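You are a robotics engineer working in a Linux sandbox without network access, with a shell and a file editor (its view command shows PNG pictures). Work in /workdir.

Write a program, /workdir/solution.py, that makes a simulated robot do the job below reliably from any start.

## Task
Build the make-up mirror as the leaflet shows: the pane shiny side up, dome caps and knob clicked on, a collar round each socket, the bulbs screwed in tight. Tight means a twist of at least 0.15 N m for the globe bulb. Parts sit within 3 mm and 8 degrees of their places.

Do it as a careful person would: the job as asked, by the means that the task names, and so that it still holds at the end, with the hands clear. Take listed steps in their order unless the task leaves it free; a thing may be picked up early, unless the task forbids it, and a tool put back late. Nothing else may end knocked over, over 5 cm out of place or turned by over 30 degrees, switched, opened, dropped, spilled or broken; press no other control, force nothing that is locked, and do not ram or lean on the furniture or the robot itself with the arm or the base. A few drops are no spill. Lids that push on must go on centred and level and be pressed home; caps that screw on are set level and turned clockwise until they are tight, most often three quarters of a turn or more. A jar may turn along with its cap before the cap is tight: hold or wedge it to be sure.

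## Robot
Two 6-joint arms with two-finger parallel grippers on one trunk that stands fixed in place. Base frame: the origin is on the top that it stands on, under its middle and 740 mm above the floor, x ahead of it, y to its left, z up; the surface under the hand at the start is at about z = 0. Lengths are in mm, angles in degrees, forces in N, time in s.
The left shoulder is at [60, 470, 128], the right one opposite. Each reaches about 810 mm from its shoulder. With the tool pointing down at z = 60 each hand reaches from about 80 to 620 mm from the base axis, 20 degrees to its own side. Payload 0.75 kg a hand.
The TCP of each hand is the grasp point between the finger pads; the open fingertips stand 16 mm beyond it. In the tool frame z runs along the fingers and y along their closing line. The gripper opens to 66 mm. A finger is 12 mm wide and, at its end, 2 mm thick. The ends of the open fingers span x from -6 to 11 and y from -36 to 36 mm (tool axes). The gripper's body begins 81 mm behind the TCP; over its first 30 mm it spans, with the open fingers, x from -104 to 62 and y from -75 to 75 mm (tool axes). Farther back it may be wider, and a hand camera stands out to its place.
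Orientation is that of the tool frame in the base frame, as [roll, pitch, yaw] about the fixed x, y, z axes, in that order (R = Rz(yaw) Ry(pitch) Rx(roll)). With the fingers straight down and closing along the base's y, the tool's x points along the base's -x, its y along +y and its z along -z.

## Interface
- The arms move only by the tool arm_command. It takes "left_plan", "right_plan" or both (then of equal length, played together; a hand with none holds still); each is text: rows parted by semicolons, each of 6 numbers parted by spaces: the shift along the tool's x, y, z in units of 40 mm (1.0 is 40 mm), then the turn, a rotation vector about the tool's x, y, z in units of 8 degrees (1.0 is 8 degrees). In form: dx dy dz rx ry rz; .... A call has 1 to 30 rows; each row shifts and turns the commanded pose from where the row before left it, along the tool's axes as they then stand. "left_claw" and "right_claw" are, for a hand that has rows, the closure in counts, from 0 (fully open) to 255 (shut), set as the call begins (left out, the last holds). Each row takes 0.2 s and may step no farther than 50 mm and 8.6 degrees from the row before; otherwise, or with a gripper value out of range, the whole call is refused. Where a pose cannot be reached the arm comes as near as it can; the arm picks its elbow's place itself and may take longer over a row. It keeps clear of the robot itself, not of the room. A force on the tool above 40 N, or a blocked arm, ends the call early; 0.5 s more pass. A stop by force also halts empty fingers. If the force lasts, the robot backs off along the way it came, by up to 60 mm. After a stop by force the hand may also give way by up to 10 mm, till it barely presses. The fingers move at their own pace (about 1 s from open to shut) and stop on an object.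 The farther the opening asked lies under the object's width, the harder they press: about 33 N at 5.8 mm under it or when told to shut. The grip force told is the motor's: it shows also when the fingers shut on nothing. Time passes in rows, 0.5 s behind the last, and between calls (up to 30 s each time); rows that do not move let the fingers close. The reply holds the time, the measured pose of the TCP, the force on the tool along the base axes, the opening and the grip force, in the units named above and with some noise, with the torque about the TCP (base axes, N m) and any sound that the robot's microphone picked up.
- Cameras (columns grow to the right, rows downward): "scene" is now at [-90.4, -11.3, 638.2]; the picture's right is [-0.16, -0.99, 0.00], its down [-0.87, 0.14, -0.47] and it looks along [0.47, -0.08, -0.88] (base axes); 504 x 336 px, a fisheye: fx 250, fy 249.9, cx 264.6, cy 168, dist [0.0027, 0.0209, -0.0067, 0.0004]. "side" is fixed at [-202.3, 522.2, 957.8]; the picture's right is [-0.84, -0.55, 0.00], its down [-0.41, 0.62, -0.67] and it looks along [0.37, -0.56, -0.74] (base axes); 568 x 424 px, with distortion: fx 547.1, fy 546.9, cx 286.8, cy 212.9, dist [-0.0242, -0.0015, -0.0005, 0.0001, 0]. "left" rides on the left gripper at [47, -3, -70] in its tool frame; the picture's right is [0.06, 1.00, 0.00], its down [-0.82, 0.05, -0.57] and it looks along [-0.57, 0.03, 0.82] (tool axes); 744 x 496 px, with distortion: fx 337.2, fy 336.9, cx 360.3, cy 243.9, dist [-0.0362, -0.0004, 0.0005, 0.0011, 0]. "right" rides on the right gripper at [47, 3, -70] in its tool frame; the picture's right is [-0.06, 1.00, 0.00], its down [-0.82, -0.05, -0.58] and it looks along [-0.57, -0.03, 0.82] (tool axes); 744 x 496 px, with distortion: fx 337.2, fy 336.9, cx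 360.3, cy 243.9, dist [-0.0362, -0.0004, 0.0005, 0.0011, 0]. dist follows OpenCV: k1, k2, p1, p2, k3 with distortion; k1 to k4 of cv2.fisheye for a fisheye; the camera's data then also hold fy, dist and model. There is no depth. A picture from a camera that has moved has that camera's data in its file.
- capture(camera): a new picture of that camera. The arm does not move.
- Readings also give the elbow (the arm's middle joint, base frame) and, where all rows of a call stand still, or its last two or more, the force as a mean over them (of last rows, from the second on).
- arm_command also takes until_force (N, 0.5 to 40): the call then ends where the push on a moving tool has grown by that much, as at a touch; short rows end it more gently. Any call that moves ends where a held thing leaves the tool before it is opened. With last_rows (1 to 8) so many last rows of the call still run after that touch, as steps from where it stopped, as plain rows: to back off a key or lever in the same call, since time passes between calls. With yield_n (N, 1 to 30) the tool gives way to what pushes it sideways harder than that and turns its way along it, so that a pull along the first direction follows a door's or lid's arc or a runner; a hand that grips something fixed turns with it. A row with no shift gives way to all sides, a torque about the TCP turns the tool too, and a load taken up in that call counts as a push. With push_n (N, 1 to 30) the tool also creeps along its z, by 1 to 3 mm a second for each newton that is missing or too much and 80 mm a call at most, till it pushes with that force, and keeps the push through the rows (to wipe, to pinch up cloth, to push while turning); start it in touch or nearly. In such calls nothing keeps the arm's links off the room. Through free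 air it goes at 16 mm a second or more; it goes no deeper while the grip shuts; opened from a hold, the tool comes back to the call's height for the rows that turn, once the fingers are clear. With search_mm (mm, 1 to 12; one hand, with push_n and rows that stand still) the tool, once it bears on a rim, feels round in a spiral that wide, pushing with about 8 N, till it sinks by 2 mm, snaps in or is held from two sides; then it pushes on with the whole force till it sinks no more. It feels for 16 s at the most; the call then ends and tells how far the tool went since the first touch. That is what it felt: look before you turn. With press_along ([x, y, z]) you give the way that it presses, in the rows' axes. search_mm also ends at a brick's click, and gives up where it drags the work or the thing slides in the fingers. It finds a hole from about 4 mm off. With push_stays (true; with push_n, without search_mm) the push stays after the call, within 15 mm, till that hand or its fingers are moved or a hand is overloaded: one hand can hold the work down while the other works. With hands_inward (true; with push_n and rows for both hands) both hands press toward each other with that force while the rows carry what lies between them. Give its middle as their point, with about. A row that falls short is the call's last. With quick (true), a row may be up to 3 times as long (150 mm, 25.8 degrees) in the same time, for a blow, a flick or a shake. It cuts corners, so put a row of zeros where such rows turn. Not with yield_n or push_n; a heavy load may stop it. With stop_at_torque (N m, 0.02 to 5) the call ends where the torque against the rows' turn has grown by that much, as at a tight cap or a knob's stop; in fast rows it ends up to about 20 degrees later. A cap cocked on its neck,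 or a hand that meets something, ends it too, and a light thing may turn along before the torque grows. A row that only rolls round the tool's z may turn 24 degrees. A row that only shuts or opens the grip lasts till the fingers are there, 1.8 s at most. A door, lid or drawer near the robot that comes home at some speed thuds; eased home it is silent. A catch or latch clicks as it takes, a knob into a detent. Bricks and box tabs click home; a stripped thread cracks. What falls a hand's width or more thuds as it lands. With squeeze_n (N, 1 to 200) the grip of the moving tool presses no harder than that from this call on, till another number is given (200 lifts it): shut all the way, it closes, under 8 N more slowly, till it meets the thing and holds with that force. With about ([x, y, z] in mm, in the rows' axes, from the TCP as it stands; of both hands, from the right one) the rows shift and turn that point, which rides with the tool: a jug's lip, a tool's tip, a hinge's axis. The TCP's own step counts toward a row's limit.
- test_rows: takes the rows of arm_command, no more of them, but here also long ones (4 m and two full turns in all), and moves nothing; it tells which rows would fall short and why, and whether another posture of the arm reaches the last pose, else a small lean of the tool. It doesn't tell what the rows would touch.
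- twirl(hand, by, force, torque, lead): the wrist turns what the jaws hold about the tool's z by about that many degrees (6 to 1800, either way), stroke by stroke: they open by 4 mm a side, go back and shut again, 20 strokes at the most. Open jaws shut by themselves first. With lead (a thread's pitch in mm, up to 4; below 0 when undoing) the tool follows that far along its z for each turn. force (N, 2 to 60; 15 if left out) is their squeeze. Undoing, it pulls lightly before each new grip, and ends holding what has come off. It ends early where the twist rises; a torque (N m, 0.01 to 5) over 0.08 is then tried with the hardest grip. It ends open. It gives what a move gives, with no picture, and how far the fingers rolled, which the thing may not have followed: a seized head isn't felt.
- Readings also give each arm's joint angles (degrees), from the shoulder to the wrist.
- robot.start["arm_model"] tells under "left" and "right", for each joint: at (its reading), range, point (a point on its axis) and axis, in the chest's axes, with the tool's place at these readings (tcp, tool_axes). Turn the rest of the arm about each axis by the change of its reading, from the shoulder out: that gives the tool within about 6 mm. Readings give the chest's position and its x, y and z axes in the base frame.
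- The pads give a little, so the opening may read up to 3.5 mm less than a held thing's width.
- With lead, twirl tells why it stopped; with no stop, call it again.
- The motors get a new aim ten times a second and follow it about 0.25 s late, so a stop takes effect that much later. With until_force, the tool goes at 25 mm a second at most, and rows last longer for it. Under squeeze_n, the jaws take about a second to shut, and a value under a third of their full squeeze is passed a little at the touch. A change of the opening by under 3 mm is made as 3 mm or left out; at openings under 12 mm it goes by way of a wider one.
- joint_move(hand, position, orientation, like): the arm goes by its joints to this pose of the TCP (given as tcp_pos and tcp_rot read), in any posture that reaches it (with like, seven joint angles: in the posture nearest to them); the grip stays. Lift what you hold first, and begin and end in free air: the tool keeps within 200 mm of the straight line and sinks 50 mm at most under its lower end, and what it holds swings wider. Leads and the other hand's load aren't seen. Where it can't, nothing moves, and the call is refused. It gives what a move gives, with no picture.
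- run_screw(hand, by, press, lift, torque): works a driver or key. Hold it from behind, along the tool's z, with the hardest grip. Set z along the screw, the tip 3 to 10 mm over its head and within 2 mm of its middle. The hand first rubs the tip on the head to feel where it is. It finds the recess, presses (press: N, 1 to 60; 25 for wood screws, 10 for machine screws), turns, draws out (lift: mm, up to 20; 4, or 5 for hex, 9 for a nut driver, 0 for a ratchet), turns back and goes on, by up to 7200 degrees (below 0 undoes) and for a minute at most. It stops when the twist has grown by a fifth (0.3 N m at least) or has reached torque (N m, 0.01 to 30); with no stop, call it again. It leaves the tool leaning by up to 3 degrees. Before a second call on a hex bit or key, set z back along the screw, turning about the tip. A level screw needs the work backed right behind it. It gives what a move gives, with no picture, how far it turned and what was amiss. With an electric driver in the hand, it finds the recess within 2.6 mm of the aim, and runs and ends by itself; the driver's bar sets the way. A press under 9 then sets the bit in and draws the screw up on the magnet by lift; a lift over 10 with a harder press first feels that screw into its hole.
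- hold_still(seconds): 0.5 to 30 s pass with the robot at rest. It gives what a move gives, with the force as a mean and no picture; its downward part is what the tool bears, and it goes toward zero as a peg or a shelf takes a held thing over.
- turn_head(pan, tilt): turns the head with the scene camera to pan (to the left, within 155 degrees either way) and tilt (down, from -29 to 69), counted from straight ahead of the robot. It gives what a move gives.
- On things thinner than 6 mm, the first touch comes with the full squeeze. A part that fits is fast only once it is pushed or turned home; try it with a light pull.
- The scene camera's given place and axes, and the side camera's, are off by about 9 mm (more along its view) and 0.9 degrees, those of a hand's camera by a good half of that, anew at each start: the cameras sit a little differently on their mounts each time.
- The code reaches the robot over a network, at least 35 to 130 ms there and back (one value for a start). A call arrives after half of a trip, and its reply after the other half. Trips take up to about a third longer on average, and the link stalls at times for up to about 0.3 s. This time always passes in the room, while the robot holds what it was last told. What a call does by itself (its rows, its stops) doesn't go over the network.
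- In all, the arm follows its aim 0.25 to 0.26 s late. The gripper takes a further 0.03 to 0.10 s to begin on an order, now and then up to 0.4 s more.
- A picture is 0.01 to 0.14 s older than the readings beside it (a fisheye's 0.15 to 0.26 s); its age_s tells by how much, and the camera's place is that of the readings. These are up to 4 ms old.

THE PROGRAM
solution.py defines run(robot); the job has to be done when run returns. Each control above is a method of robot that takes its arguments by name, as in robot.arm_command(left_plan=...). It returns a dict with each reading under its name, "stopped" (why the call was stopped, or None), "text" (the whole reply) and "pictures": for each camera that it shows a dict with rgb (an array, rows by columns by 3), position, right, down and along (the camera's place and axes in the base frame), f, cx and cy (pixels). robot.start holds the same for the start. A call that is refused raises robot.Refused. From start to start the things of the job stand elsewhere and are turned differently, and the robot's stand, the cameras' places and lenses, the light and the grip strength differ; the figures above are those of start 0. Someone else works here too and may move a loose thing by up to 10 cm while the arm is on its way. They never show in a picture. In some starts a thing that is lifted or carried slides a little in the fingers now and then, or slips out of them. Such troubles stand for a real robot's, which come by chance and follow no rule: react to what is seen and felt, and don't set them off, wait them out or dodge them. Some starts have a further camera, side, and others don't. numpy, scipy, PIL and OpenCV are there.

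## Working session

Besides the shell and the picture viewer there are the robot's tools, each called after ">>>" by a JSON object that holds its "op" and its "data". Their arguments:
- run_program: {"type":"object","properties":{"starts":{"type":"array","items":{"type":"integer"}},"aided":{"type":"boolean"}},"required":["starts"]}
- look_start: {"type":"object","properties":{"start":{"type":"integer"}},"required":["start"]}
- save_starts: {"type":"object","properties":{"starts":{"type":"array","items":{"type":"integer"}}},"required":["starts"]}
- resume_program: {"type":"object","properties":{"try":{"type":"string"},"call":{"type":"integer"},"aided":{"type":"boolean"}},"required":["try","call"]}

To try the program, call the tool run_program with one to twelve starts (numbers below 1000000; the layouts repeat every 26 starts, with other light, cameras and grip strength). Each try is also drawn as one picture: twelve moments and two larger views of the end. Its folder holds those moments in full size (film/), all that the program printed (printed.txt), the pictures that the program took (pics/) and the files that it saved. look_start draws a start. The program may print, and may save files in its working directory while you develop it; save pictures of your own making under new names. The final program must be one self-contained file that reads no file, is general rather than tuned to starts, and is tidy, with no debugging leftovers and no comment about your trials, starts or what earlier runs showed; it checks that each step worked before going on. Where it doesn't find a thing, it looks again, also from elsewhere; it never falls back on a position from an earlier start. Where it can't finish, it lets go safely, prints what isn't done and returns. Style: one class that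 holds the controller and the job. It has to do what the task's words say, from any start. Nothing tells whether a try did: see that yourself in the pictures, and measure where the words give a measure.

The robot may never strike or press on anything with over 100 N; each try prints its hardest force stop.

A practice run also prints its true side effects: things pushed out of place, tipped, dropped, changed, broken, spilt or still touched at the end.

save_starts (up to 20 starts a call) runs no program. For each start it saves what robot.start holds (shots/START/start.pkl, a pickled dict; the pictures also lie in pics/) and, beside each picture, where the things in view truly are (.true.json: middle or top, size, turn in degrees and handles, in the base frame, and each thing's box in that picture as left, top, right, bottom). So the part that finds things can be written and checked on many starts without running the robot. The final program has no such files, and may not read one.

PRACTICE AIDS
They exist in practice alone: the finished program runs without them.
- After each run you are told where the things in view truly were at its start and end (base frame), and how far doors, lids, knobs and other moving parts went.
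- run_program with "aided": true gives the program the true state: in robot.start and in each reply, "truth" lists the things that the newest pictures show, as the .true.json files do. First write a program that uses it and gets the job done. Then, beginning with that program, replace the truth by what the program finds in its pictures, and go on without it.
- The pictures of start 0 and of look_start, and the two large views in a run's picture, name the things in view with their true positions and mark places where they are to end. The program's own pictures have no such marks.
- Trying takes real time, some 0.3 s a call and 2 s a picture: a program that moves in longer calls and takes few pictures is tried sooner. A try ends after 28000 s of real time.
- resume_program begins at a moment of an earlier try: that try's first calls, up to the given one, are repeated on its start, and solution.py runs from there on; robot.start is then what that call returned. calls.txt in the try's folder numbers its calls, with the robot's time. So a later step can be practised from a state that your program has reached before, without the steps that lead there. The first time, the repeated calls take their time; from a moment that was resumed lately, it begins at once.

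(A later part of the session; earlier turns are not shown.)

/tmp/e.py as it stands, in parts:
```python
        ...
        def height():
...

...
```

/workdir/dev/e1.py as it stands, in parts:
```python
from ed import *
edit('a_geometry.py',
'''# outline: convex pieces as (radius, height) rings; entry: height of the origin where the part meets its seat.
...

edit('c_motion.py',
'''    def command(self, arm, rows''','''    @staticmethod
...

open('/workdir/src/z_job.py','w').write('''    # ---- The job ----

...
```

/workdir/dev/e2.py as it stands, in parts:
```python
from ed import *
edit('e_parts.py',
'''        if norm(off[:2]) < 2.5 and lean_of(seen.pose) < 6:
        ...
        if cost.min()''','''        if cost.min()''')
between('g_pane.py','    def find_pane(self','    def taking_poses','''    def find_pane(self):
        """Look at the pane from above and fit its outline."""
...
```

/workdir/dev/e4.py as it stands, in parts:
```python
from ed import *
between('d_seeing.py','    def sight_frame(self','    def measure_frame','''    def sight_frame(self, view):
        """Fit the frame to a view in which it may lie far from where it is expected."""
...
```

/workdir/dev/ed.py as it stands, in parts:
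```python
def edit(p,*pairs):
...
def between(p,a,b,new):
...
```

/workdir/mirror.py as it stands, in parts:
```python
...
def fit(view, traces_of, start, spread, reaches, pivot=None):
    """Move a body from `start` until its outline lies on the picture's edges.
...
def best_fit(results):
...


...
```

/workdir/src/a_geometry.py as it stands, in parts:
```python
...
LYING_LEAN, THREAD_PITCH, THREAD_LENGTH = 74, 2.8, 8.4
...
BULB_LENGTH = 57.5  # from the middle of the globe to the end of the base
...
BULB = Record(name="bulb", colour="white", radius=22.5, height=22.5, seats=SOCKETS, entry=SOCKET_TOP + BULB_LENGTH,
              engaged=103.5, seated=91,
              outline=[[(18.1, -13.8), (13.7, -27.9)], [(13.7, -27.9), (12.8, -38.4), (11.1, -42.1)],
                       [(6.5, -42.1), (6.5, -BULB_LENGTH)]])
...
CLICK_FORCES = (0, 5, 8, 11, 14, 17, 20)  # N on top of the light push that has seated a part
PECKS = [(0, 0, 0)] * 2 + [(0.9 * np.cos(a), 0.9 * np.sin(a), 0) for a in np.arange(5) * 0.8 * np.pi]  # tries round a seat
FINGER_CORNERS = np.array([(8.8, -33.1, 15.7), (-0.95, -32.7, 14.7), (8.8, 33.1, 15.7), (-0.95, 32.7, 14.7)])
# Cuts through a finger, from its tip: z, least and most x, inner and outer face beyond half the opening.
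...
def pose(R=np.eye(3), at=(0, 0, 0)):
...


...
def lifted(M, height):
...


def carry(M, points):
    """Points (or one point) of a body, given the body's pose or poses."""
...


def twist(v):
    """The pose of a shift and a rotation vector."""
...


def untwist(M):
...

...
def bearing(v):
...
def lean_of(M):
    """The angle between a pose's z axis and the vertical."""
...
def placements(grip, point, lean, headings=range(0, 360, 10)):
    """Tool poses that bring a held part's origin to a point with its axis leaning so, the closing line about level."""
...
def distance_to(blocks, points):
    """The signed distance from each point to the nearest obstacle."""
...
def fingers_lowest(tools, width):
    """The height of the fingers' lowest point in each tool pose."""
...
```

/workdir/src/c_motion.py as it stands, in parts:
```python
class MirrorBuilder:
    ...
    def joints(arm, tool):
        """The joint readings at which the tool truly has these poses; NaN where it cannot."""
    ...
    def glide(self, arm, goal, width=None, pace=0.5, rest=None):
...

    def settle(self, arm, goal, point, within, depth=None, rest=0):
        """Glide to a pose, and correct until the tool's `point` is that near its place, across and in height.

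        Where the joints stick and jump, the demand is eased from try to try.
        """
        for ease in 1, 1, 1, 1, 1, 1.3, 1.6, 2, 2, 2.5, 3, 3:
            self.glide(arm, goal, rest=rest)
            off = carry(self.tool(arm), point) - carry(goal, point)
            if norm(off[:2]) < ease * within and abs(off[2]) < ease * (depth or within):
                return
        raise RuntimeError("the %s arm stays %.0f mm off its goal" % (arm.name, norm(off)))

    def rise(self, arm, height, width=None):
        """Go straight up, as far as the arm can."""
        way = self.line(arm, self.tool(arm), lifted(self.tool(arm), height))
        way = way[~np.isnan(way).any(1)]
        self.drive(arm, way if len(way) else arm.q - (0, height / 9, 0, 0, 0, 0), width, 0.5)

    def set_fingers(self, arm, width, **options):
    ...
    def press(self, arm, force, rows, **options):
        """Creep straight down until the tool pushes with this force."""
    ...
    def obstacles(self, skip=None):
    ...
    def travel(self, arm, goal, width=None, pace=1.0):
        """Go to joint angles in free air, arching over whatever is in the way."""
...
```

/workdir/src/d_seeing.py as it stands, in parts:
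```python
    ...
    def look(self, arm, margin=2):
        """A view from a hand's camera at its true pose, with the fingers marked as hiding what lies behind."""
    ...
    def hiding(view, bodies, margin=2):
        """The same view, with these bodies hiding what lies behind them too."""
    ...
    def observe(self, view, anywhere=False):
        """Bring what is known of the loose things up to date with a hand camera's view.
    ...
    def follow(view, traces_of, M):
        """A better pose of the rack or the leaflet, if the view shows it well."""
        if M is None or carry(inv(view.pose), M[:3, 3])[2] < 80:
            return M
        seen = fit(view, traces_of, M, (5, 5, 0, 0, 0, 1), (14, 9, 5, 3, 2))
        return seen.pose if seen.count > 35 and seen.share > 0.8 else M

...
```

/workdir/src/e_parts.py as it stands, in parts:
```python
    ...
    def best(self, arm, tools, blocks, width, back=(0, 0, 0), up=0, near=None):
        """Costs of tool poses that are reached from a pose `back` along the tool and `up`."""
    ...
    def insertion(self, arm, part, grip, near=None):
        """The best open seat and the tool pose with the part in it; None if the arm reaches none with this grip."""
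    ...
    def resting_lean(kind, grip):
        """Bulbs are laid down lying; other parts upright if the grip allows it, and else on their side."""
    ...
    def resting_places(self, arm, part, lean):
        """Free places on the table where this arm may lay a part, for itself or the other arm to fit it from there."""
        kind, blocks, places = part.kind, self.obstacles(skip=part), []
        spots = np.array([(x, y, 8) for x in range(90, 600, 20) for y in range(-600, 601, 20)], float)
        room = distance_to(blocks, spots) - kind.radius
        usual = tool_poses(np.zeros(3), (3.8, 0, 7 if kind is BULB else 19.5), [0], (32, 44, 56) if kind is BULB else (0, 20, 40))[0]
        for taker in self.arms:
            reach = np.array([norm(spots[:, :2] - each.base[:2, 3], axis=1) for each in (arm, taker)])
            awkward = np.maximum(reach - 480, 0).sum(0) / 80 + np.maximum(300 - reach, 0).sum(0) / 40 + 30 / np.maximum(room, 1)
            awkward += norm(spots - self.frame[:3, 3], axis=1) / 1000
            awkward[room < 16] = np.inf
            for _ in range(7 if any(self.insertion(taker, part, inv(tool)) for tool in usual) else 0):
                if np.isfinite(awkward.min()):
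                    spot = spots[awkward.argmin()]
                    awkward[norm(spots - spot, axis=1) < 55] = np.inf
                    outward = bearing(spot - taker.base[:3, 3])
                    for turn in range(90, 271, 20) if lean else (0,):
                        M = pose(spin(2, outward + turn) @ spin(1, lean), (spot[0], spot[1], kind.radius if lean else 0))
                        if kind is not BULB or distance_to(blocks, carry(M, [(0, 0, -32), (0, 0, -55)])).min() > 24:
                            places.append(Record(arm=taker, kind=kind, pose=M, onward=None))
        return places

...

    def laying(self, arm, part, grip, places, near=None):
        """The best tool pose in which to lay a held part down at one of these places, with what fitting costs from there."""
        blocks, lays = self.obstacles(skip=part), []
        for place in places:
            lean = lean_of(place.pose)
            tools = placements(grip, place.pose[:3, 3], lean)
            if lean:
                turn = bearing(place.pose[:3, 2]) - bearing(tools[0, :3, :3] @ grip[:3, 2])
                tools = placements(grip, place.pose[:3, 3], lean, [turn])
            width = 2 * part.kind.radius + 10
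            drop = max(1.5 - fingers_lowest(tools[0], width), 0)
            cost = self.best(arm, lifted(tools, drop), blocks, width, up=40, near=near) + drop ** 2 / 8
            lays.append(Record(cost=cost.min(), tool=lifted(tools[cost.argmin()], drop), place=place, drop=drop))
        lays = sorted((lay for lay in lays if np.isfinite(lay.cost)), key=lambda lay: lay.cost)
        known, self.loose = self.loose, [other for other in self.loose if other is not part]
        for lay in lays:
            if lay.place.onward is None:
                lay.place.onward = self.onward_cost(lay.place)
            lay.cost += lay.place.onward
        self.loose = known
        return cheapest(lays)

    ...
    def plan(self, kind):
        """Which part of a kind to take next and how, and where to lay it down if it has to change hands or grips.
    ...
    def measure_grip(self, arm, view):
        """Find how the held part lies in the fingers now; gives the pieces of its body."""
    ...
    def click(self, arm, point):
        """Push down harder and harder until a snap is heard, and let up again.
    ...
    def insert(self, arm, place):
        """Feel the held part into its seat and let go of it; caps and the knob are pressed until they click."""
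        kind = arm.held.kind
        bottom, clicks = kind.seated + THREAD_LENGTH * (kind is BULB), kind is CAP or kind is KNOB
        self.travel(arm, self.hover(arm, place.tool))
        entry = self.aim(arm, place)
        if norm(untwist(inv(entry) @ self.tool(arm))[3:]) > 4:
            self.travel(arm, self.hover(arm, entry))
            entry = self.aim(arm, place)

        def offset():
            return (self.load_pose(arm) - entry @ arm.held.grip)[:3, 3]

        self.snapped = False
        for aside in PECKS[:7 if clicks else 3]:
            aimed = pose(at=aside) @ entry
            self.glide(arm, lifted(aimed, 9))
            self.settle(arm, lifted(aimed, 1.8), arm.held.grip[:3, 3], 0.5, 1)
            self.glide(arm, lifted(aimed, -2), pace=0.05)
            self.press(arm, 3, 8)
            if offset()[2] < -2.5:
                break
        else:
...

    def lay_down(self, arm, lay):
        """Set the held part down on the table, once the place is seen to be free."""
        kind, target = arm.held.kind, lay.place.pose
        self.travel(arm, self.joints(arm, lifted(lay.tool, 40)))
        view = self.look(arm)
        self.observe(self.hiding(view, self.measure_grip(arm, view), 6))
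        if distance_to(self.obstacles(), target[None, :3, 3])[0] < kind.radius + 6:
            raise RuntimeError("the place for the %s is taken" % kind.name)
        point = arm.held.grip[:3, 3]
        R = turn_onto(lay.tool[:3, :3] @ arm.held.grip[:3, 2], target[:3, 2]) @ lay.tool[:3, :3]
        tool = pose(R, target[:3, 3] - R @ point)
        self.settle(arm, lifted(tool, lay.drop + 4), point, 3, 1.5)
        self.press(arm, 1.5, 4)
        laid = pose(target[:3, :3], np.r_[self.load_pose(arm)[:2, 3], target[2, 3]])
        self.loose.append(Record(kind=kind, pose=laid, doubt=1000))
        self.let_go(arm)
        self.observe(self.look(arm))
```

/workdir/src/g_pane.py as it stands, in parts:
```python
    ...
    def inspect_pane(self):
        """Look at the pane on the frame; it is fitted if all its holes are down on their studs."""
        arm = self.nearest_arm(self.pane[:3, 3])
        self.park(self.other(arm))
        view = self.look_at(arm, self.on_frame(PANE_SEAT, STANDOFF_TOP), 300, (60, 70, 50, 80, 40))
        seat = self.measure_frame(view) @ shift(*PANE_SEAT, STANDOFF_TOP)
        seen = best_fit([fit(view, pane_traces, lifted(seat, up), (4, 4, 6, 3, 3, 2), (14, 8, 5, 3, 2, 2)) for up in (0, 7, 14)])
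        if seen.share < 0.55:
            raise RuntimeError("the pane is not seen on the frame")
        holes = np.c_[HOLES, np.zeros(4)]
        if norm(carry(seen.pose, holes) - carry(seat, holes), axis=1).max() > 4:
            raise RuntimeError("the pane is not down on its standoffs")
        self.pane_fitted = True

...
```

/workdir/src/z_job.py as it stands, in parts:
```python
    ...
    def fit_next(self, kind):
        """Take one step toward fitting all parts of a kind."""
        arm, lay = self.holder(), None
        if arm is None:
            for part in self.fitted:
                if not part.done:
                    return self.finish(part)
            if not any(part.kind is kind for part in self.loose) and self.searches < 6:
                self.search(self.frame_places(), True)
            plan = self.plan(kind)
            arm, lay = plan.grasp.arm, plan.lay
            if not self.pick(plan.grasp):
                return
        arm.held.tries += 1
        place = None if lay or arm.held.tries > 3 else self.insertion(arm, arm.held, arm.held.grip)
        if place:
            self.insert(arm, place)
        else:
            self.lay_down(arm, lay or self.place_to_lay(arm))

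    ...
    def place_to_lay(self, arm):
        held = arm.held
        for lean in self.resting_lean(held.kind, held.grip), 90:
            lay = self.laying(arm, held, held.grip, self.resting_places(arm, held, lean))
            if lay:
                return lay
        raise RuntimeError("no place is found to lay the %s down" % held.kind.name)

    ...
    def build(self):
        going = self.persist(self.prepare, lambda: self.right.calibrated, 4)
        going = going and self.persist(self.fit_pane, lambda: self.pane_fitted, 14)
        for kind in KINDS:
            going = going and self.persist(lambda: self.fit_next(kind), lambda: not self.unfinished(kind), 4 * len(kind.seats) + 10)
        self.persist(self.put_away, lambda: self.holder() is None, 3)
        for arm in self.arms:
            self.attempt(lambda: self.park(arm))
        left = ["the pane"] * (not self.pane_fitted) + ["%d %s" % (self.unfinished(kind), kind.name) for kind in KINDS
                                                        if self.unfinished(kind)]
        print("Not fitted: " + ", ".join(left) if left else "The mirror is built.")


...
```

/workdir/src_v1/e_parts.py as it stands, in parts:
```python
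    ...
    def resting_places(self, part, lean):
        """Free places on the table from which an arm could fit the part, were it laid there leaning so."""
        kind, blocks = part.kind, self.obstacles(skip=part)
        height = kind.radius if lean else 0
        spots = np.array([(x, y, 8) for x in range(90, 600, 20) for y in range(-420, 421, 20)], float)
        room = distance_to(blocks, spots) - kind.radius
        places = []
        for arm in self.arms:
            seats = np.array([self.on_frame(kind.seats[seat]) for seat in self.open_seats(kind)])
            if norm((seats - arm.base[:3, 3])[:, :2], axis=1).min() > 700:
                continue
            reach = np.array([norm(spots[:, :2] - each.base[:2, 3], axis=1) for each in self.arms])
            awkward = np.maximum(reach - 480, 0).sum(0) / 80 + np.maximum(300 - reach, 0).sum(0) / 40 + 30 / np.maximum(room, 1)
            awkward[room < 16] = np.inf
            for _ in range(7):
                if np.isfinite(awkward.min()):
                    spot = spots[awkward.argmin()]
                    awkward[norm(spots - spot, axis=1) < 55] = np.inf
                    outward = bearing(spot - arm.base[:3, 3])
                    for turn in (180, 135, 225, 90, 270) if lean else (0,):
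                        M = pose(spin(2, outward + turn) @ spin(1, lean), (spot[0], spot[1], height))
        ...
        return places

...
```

View /workdir/tmp/a.png

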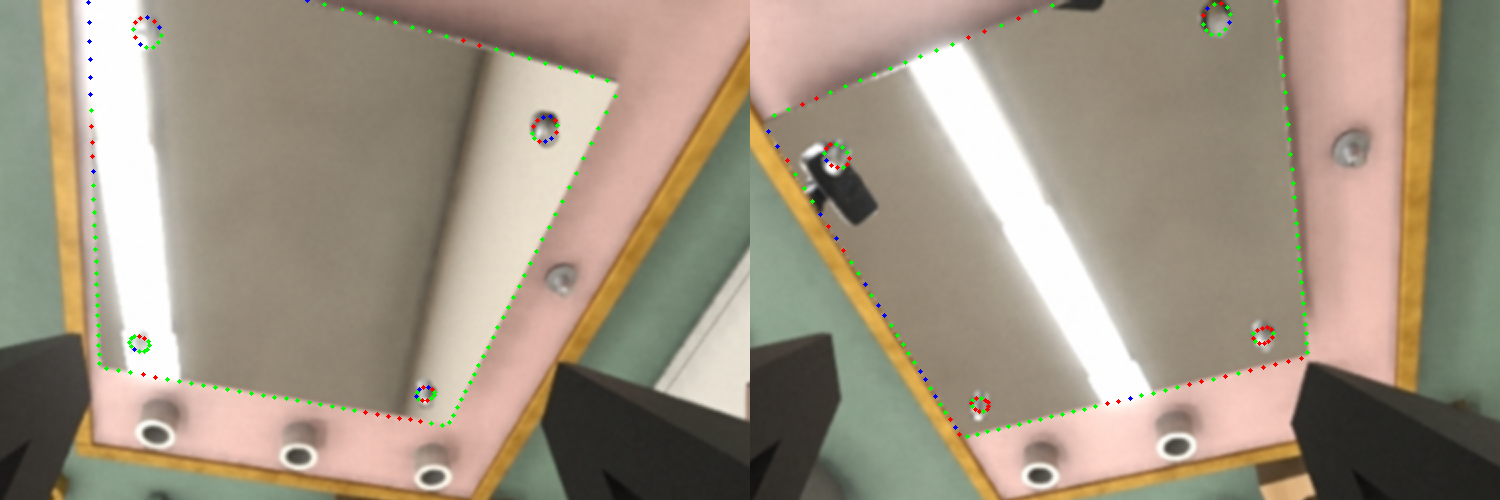

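```bash
cd /workdir/dev; python - <<'E'
from ed import *
between('c_motion.py','    def settle(self','    def rise(self','''    def settle(self, arm, goal, point, within, depth=None, rest=0):
        """Glide to a pose, and correct until the tool's `point` is that near its place, across and in height.

        The joints stick and jump, so the demand is eased from try to try. Corrections that add up mean that it is blocked.
        """
        self.glide(arm, goal, rest=rest)
        offs = []
        for ease in 1, 1, 1, 1, 1, 1.3, 1.6, 2, 2, 2.5, 3, 3, 3, 3:
            tool = self.tool(arm)
            offs.append(carry(tool, point) - carry(goal, point))
            if norm(offs[-1][:2]) < ease * within and abs(offs[-1][2]) < ease * (depth or within):
                return
            if norm(np.sum(offs[1:], axis=0)) > 13:
                break
            self.glide(arm, tool @ twist(0.7 * untwist(inv(tool) @ goal)), rest=rest)
        raise RuntimeError("the %s arm stays %.0f mm off its goal" % (arm.name, norm(offs[-1])))

''')
edit('a_geometry.py','''PECKS = [(0, 0, 0)] * 2 + [(0.9 * np.cos(a), 0.9 * np.sin(a), 0) for a in np.arange(5) * 0.8 * np.pi]  # tries round a seat
''','''PECKS = [(r * np.cos(2.4 * i), r * np.sin(2.4 * i), 0)  # where a part is tried, round the middle of its seat
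         for i, r in enumerate((0, 0, 0.9, 0.9, 0.9, 1.2, 1.2, 1.4, 1.4))]
''')
edit('e_parts.py','for aside in PECKS[:7 if clicks else 3]:','for aside in PECKS:',
'''        if norm(untwist(inv(entry) @ self.tool(arm))[3:]) > 4:
''','''        turn = norm(untwist(inv(entry) @ self.tool(arm))[3:])
        if turn > 10:
            return
        if turn > 4:
''','''        """Feel the held part into its seat and let go of it; caps and the knob are pressed until they click."""
''','''        """Feel the held part into its seat and let go of it; caps and the knob are pressed until they click.

        A part that has turned in the fingers is kept for a new plan.
        """
''','''        for taker in self.arms:
            reach''','''        takers = [taker for taker in self.arms if any(self.insertion(taker, part, inv(tool)) for tool in usual)]
        for taker in takers or [arm]:
            reach''','range(7 if any(self.insertion(taker, part, inv(tool)) for tool in usual) else 0)','range(7)')
between('e_parts.py','    def laying(self','        lays = sorted((lay','''    def laying(self, arm, part, grip, places, near=None, steeper=0):
        """The best tool pose in which to lay a held part down at one of these places, with what fitting costs from there.

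        steeper: by so much a bulb stands up on its base when it is let go.
        """
        blocks, lays = self.obstacles(skip=part), []
        for place in places:
            lean = lean_of(place.pose) - steeper
            tools = placements(grip, place.pose[:3, 3], lean)
            if lean:
                turn = bearing(place.pose[:3, 2]) - bearing(tools[0, :3, :3] @ grip[:3, 2])
                tools = placements(grip, place.pose[:3, 3], lean, [turn])
            width = 2 * part.kind.radius + 10
            drop = max(1.5 - fingers_lowest(tools[0], width), 0.8 * BULB_LENGTH * np.radians(steeper))
            cost = self.best(arm, lifted(tools, drop), blocks, width, up=40, near=near) + drop ** 2 / 8
            lays.append(Record(cost=cost.min(), tool=lifted(tools[cost.argmin()], drop), place=place))
''')
between('e_parts.py','    def lay_down(self','        laid = pose(','''    def laying_held(self, arm, places):
        for steeper in (0, 14, 28) if arm.held.kind is BULB else (0,):
            lay = self.laying(arm, arm.held, arm.held.grip, places, steeper=steeper)
            if lay:
                return lay
        return None

    def lay_down(self, arm, lay):
        """Set the held part down on the table, once the place is seen to be free and the grip to be fit for it."""
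        kind, target = arm.held.kind, lay.place.pose
        self.travel(arm, self.joints(arm, lifted(lay.tool, 40)))
        view = self.look(arm)
        self.observe(self.hiding(view, self.measure_grip(arm, view), 6))
        lay = self.laying_held(arm, [lay.place])
        if lay is None or distance_to(self.obstacles(), target[None, :3, 3])[0] < kind.radius + 6:
            raise RuntimeError("the %s cannot be laid down here" % kind.name)
        self.travel(arm, self.joints(arm, lifted(lay.tool, 25)))
        self.settle(arm, lifted(lay.tool, 7), arm.held.grip[:3, 3], 3, 2)
        self.press(arm, 1.5, 6)
''')
edit('z_job.py','lay = self.laying(arm, held, held.grip, self.resting_places(arm, held, lean))','lay = self.laying_held(arm, self.resting_places(arm, held, lean))',
'for lean in self.resting_lean(held.kind, held.grip), 90:','for lean in sorted({self.resting_lean(held.kind, held.grip), LYING_LEAN if held.kind is BULB else 90}):',
'arm.held.tries > 3 else','arm.held.tries > 4 else','4 * len(kind.seats) + 10','5 * len(kind.seats) + 12')
edit('g_pane.py','''        seen = best_fit([fit(view, pane_traces, lifted(seat, up), (4, 4, 6, 3, 3, 2), (14, 8, 5, 3, 2, 2)) for up in (0, 7, 14)])
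''','''        down = fit(view, pane_traces, seat, (1, 1, 0, 0, 0, 0.5), (5, 3, 2, 2))
        free = best_fit([fit(view, pane_traces, lifted(seat, up), (4, 4, 6, 3, 3, 2), (14, 8, 5, 3, 2, 2)) for up in (0, 7, 14)])
        seen = free if free.count > 1.1 * down.count else down
''','STANDOFF_TOP), 300, (60, 70, 50, 80, 40))','STANDOFF_TOP), 330, (60, 70, 50, 80, 40))')
edit('d_seeing.py','return seen.pose if seen.count > 35 and seen.share > 0.8 else M',
'return seen.pose if seen.share > 0.8 and seen.count > (20 if norm((seen.pose - M)[:3, 3]) < 5 else 35) else M')
E
grep -n "lay.drop\|\.drop" ../src/*; cd ..; python build.py full; cat dev/ck.py dev/p2.py; W=200 dev/tr.sh 022_start62 575 604 'track' 2>/dev/null | head -30
```

```text
import sys,types,pickle,time; sys.path[:0]=['/workdir/tmp','/workdir']
m=types.ModuleType('m'); exec(compile(open('/workdir/mirror.py').read()+'\n'+open('/workdir/dev/tail.py').read(),'mirror.py','exec'),vars(m))
globals().update({k:v for k,v in vars(m).items() if not k.startswith('__')})
def get(path):
    b=object.__new__(m.MirrorBuilder); m.restore(b,'/workdir/runs/'+path+'.ck'); b.left,b.right=b.arms; return b
tilt=lambda T:180-lean_of(T)
from ck import *
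import glob,os,copy
cv2.setNumThreads(1)
np.set_printoptions(precision=1,suppress=True,linewidth=200)
def layout(L):
    for f in sorted(glob.glob('/workdir/runs/0*_start*/step1.ck'),reverse=True):
        r=f.split('/')[-2]
        if int(r[:3])>=17 and int(r.split('start')[1])%26==L:
            b=get(r+'/step1')
            if b.right.calibrated:
                for k,v in vars(m.MirrorBuilder(type('R',(),dict(start=pickle.load(open('/workdir/shots/0/start.pkl','rb'))))())).items():
                    if not hasattr(b,k): setattr(b,k,v)
                return b
    import p1
    w=p1.world(L); b=object.__new__(m.MirrorBuilder); vars(b).update(vars(w))
    for p in b.loose: p.kind=next(k for k in KINDS if k.name==p.kind.name)
    return b
def simulate(b,kinds=KINDS,stop=False):
    out=''
    b.pane_fitted=True; b.place_frame(b.frame)
    for kind in kinds:
        out+=' |'
        for i in range(16):
            if not b.open_seats(kind) or not any(p.kind is kind for p in b.loose): break
            for a in b.arms: a.q=a.home.copy()
            try: p=b.plan(kind)
            except RuntimeError:
                out+=' FAIL%s seats%s'%([tuple(map(int,x.pose[:2,3])) for x in b.loose if x.kind is kind],b.open_seats(kind))
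                if stop: return out
                break
            g=p.grasp; b.forget(g.part); a=g.arm; a.q=b.joints(a,g.tool)
            if p.lay: b.loose.append(Record(kind=g.part.kind,pose=p.lay.place.pose,doubt=500)); out+=' %s>'%(a.name[0])+('%.0f(%.0f,%.0f)'%(p.cost,*g.part.pose[:2,3]) if p.cost>18 else '')
            else:
                pl=b.insertion(a,g.part,g.grip); r=Record(kind=kind,seat=pl.seat,height=kind.seated,done=True,tries=0); out+=' %s%.0f'%(a.name[0],p.cost)+('(%.0f,%.0f)'%tuple(g.part.pose[:2,3]) if p.cost>14 else ''); b.fitted.append(r)
                if kind is BULB:
                    try: r.height=99; st=b.screwing_stance(r); t=tilt(b.tool(st.arm,b.upright(st.arm,b.seat_pose(r)[:3,3]))); out+='/%d'%t*bool(t>2)+('' if st.most-st.least==320 else '[%d]'%(st.most-st.least)); r.height=91
                    except RuntimeError: out+='/NOSCREW'
    return out
if __name__=='__main__':
  for s in map(int,sys.argv[1:]):
    b=layout(s); t=time.time(); print('%d n%d'%(s,len(b.loose)),simulate(b),'%.0fs'%(time.time()-t),flush=True)
[c578] settle [ 1.04 -1.48 -1.34]
[c581] settle [-0.05 -0.3 -0.62]
[c583] pick True w 43.1
[c585] measure_grip [ 3.72 -0.12 6.49] [-0.72 -0.01 -0.69]
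[c585] measure_frame [326.09 189.22 0.41] -91.19
[c588] settle [-0.38 -0.17 -0.23]
[c590] press 3 [ 0.29 -0.24 107.2 ] F [ 0.78 -1.42 7.04] w 43.1 
[c593] settle [ 0.23 0.22 -0.43]
[c595] press 3 [ -0.1 -0.43 107.11] F [ 1.17 -1.3 6.59] w 43.1 
[c599] settle [-0.37 -0.15 -0.62]
[c601] press 3 [ 1.29 -0.32 107.41] F [-0.79 0.08 6.43] w 43.1 
[c602] press 4 {'search_mm': 4} [ 5.78 -0.5 106.99] F [-0.43 0.3 7.93] w 43.1 : [5.0, -0.1, -0.3]
[c602] !! the bulb does not enter its seat
```

```bash
cd /workdir; ls; wc -l src/*; cat build.py
```

```text
build.py
dev
exp
mirror.py
pics
runs
shots
solution.py
src
src_v1
start0
tmp
   321 src/a_geometry.py
   335 src/b_vision.py
   307 src/c_motion.py
   354 src/d_seeing.py
   398 src/e_parts.py
   104 src/f_bulbs.py
   200 src/g_pane.py
   124 src/z_job.py
  2143 total
import sys,glob
s=''.join(open(f).read() for f in sorted(glob.glob('/workdir/src/*.py')))
open('/workdir/mirror.py','w').write(s)
if sys.argv[1]!='final':
    s+='\n\n'+open('/workdir/dev/tail.py').read()+'\n'+open('/workdir/exp/%s.py'%sys.argv[1]).read()
open('/workdir/solution.py','w').write(s)
```

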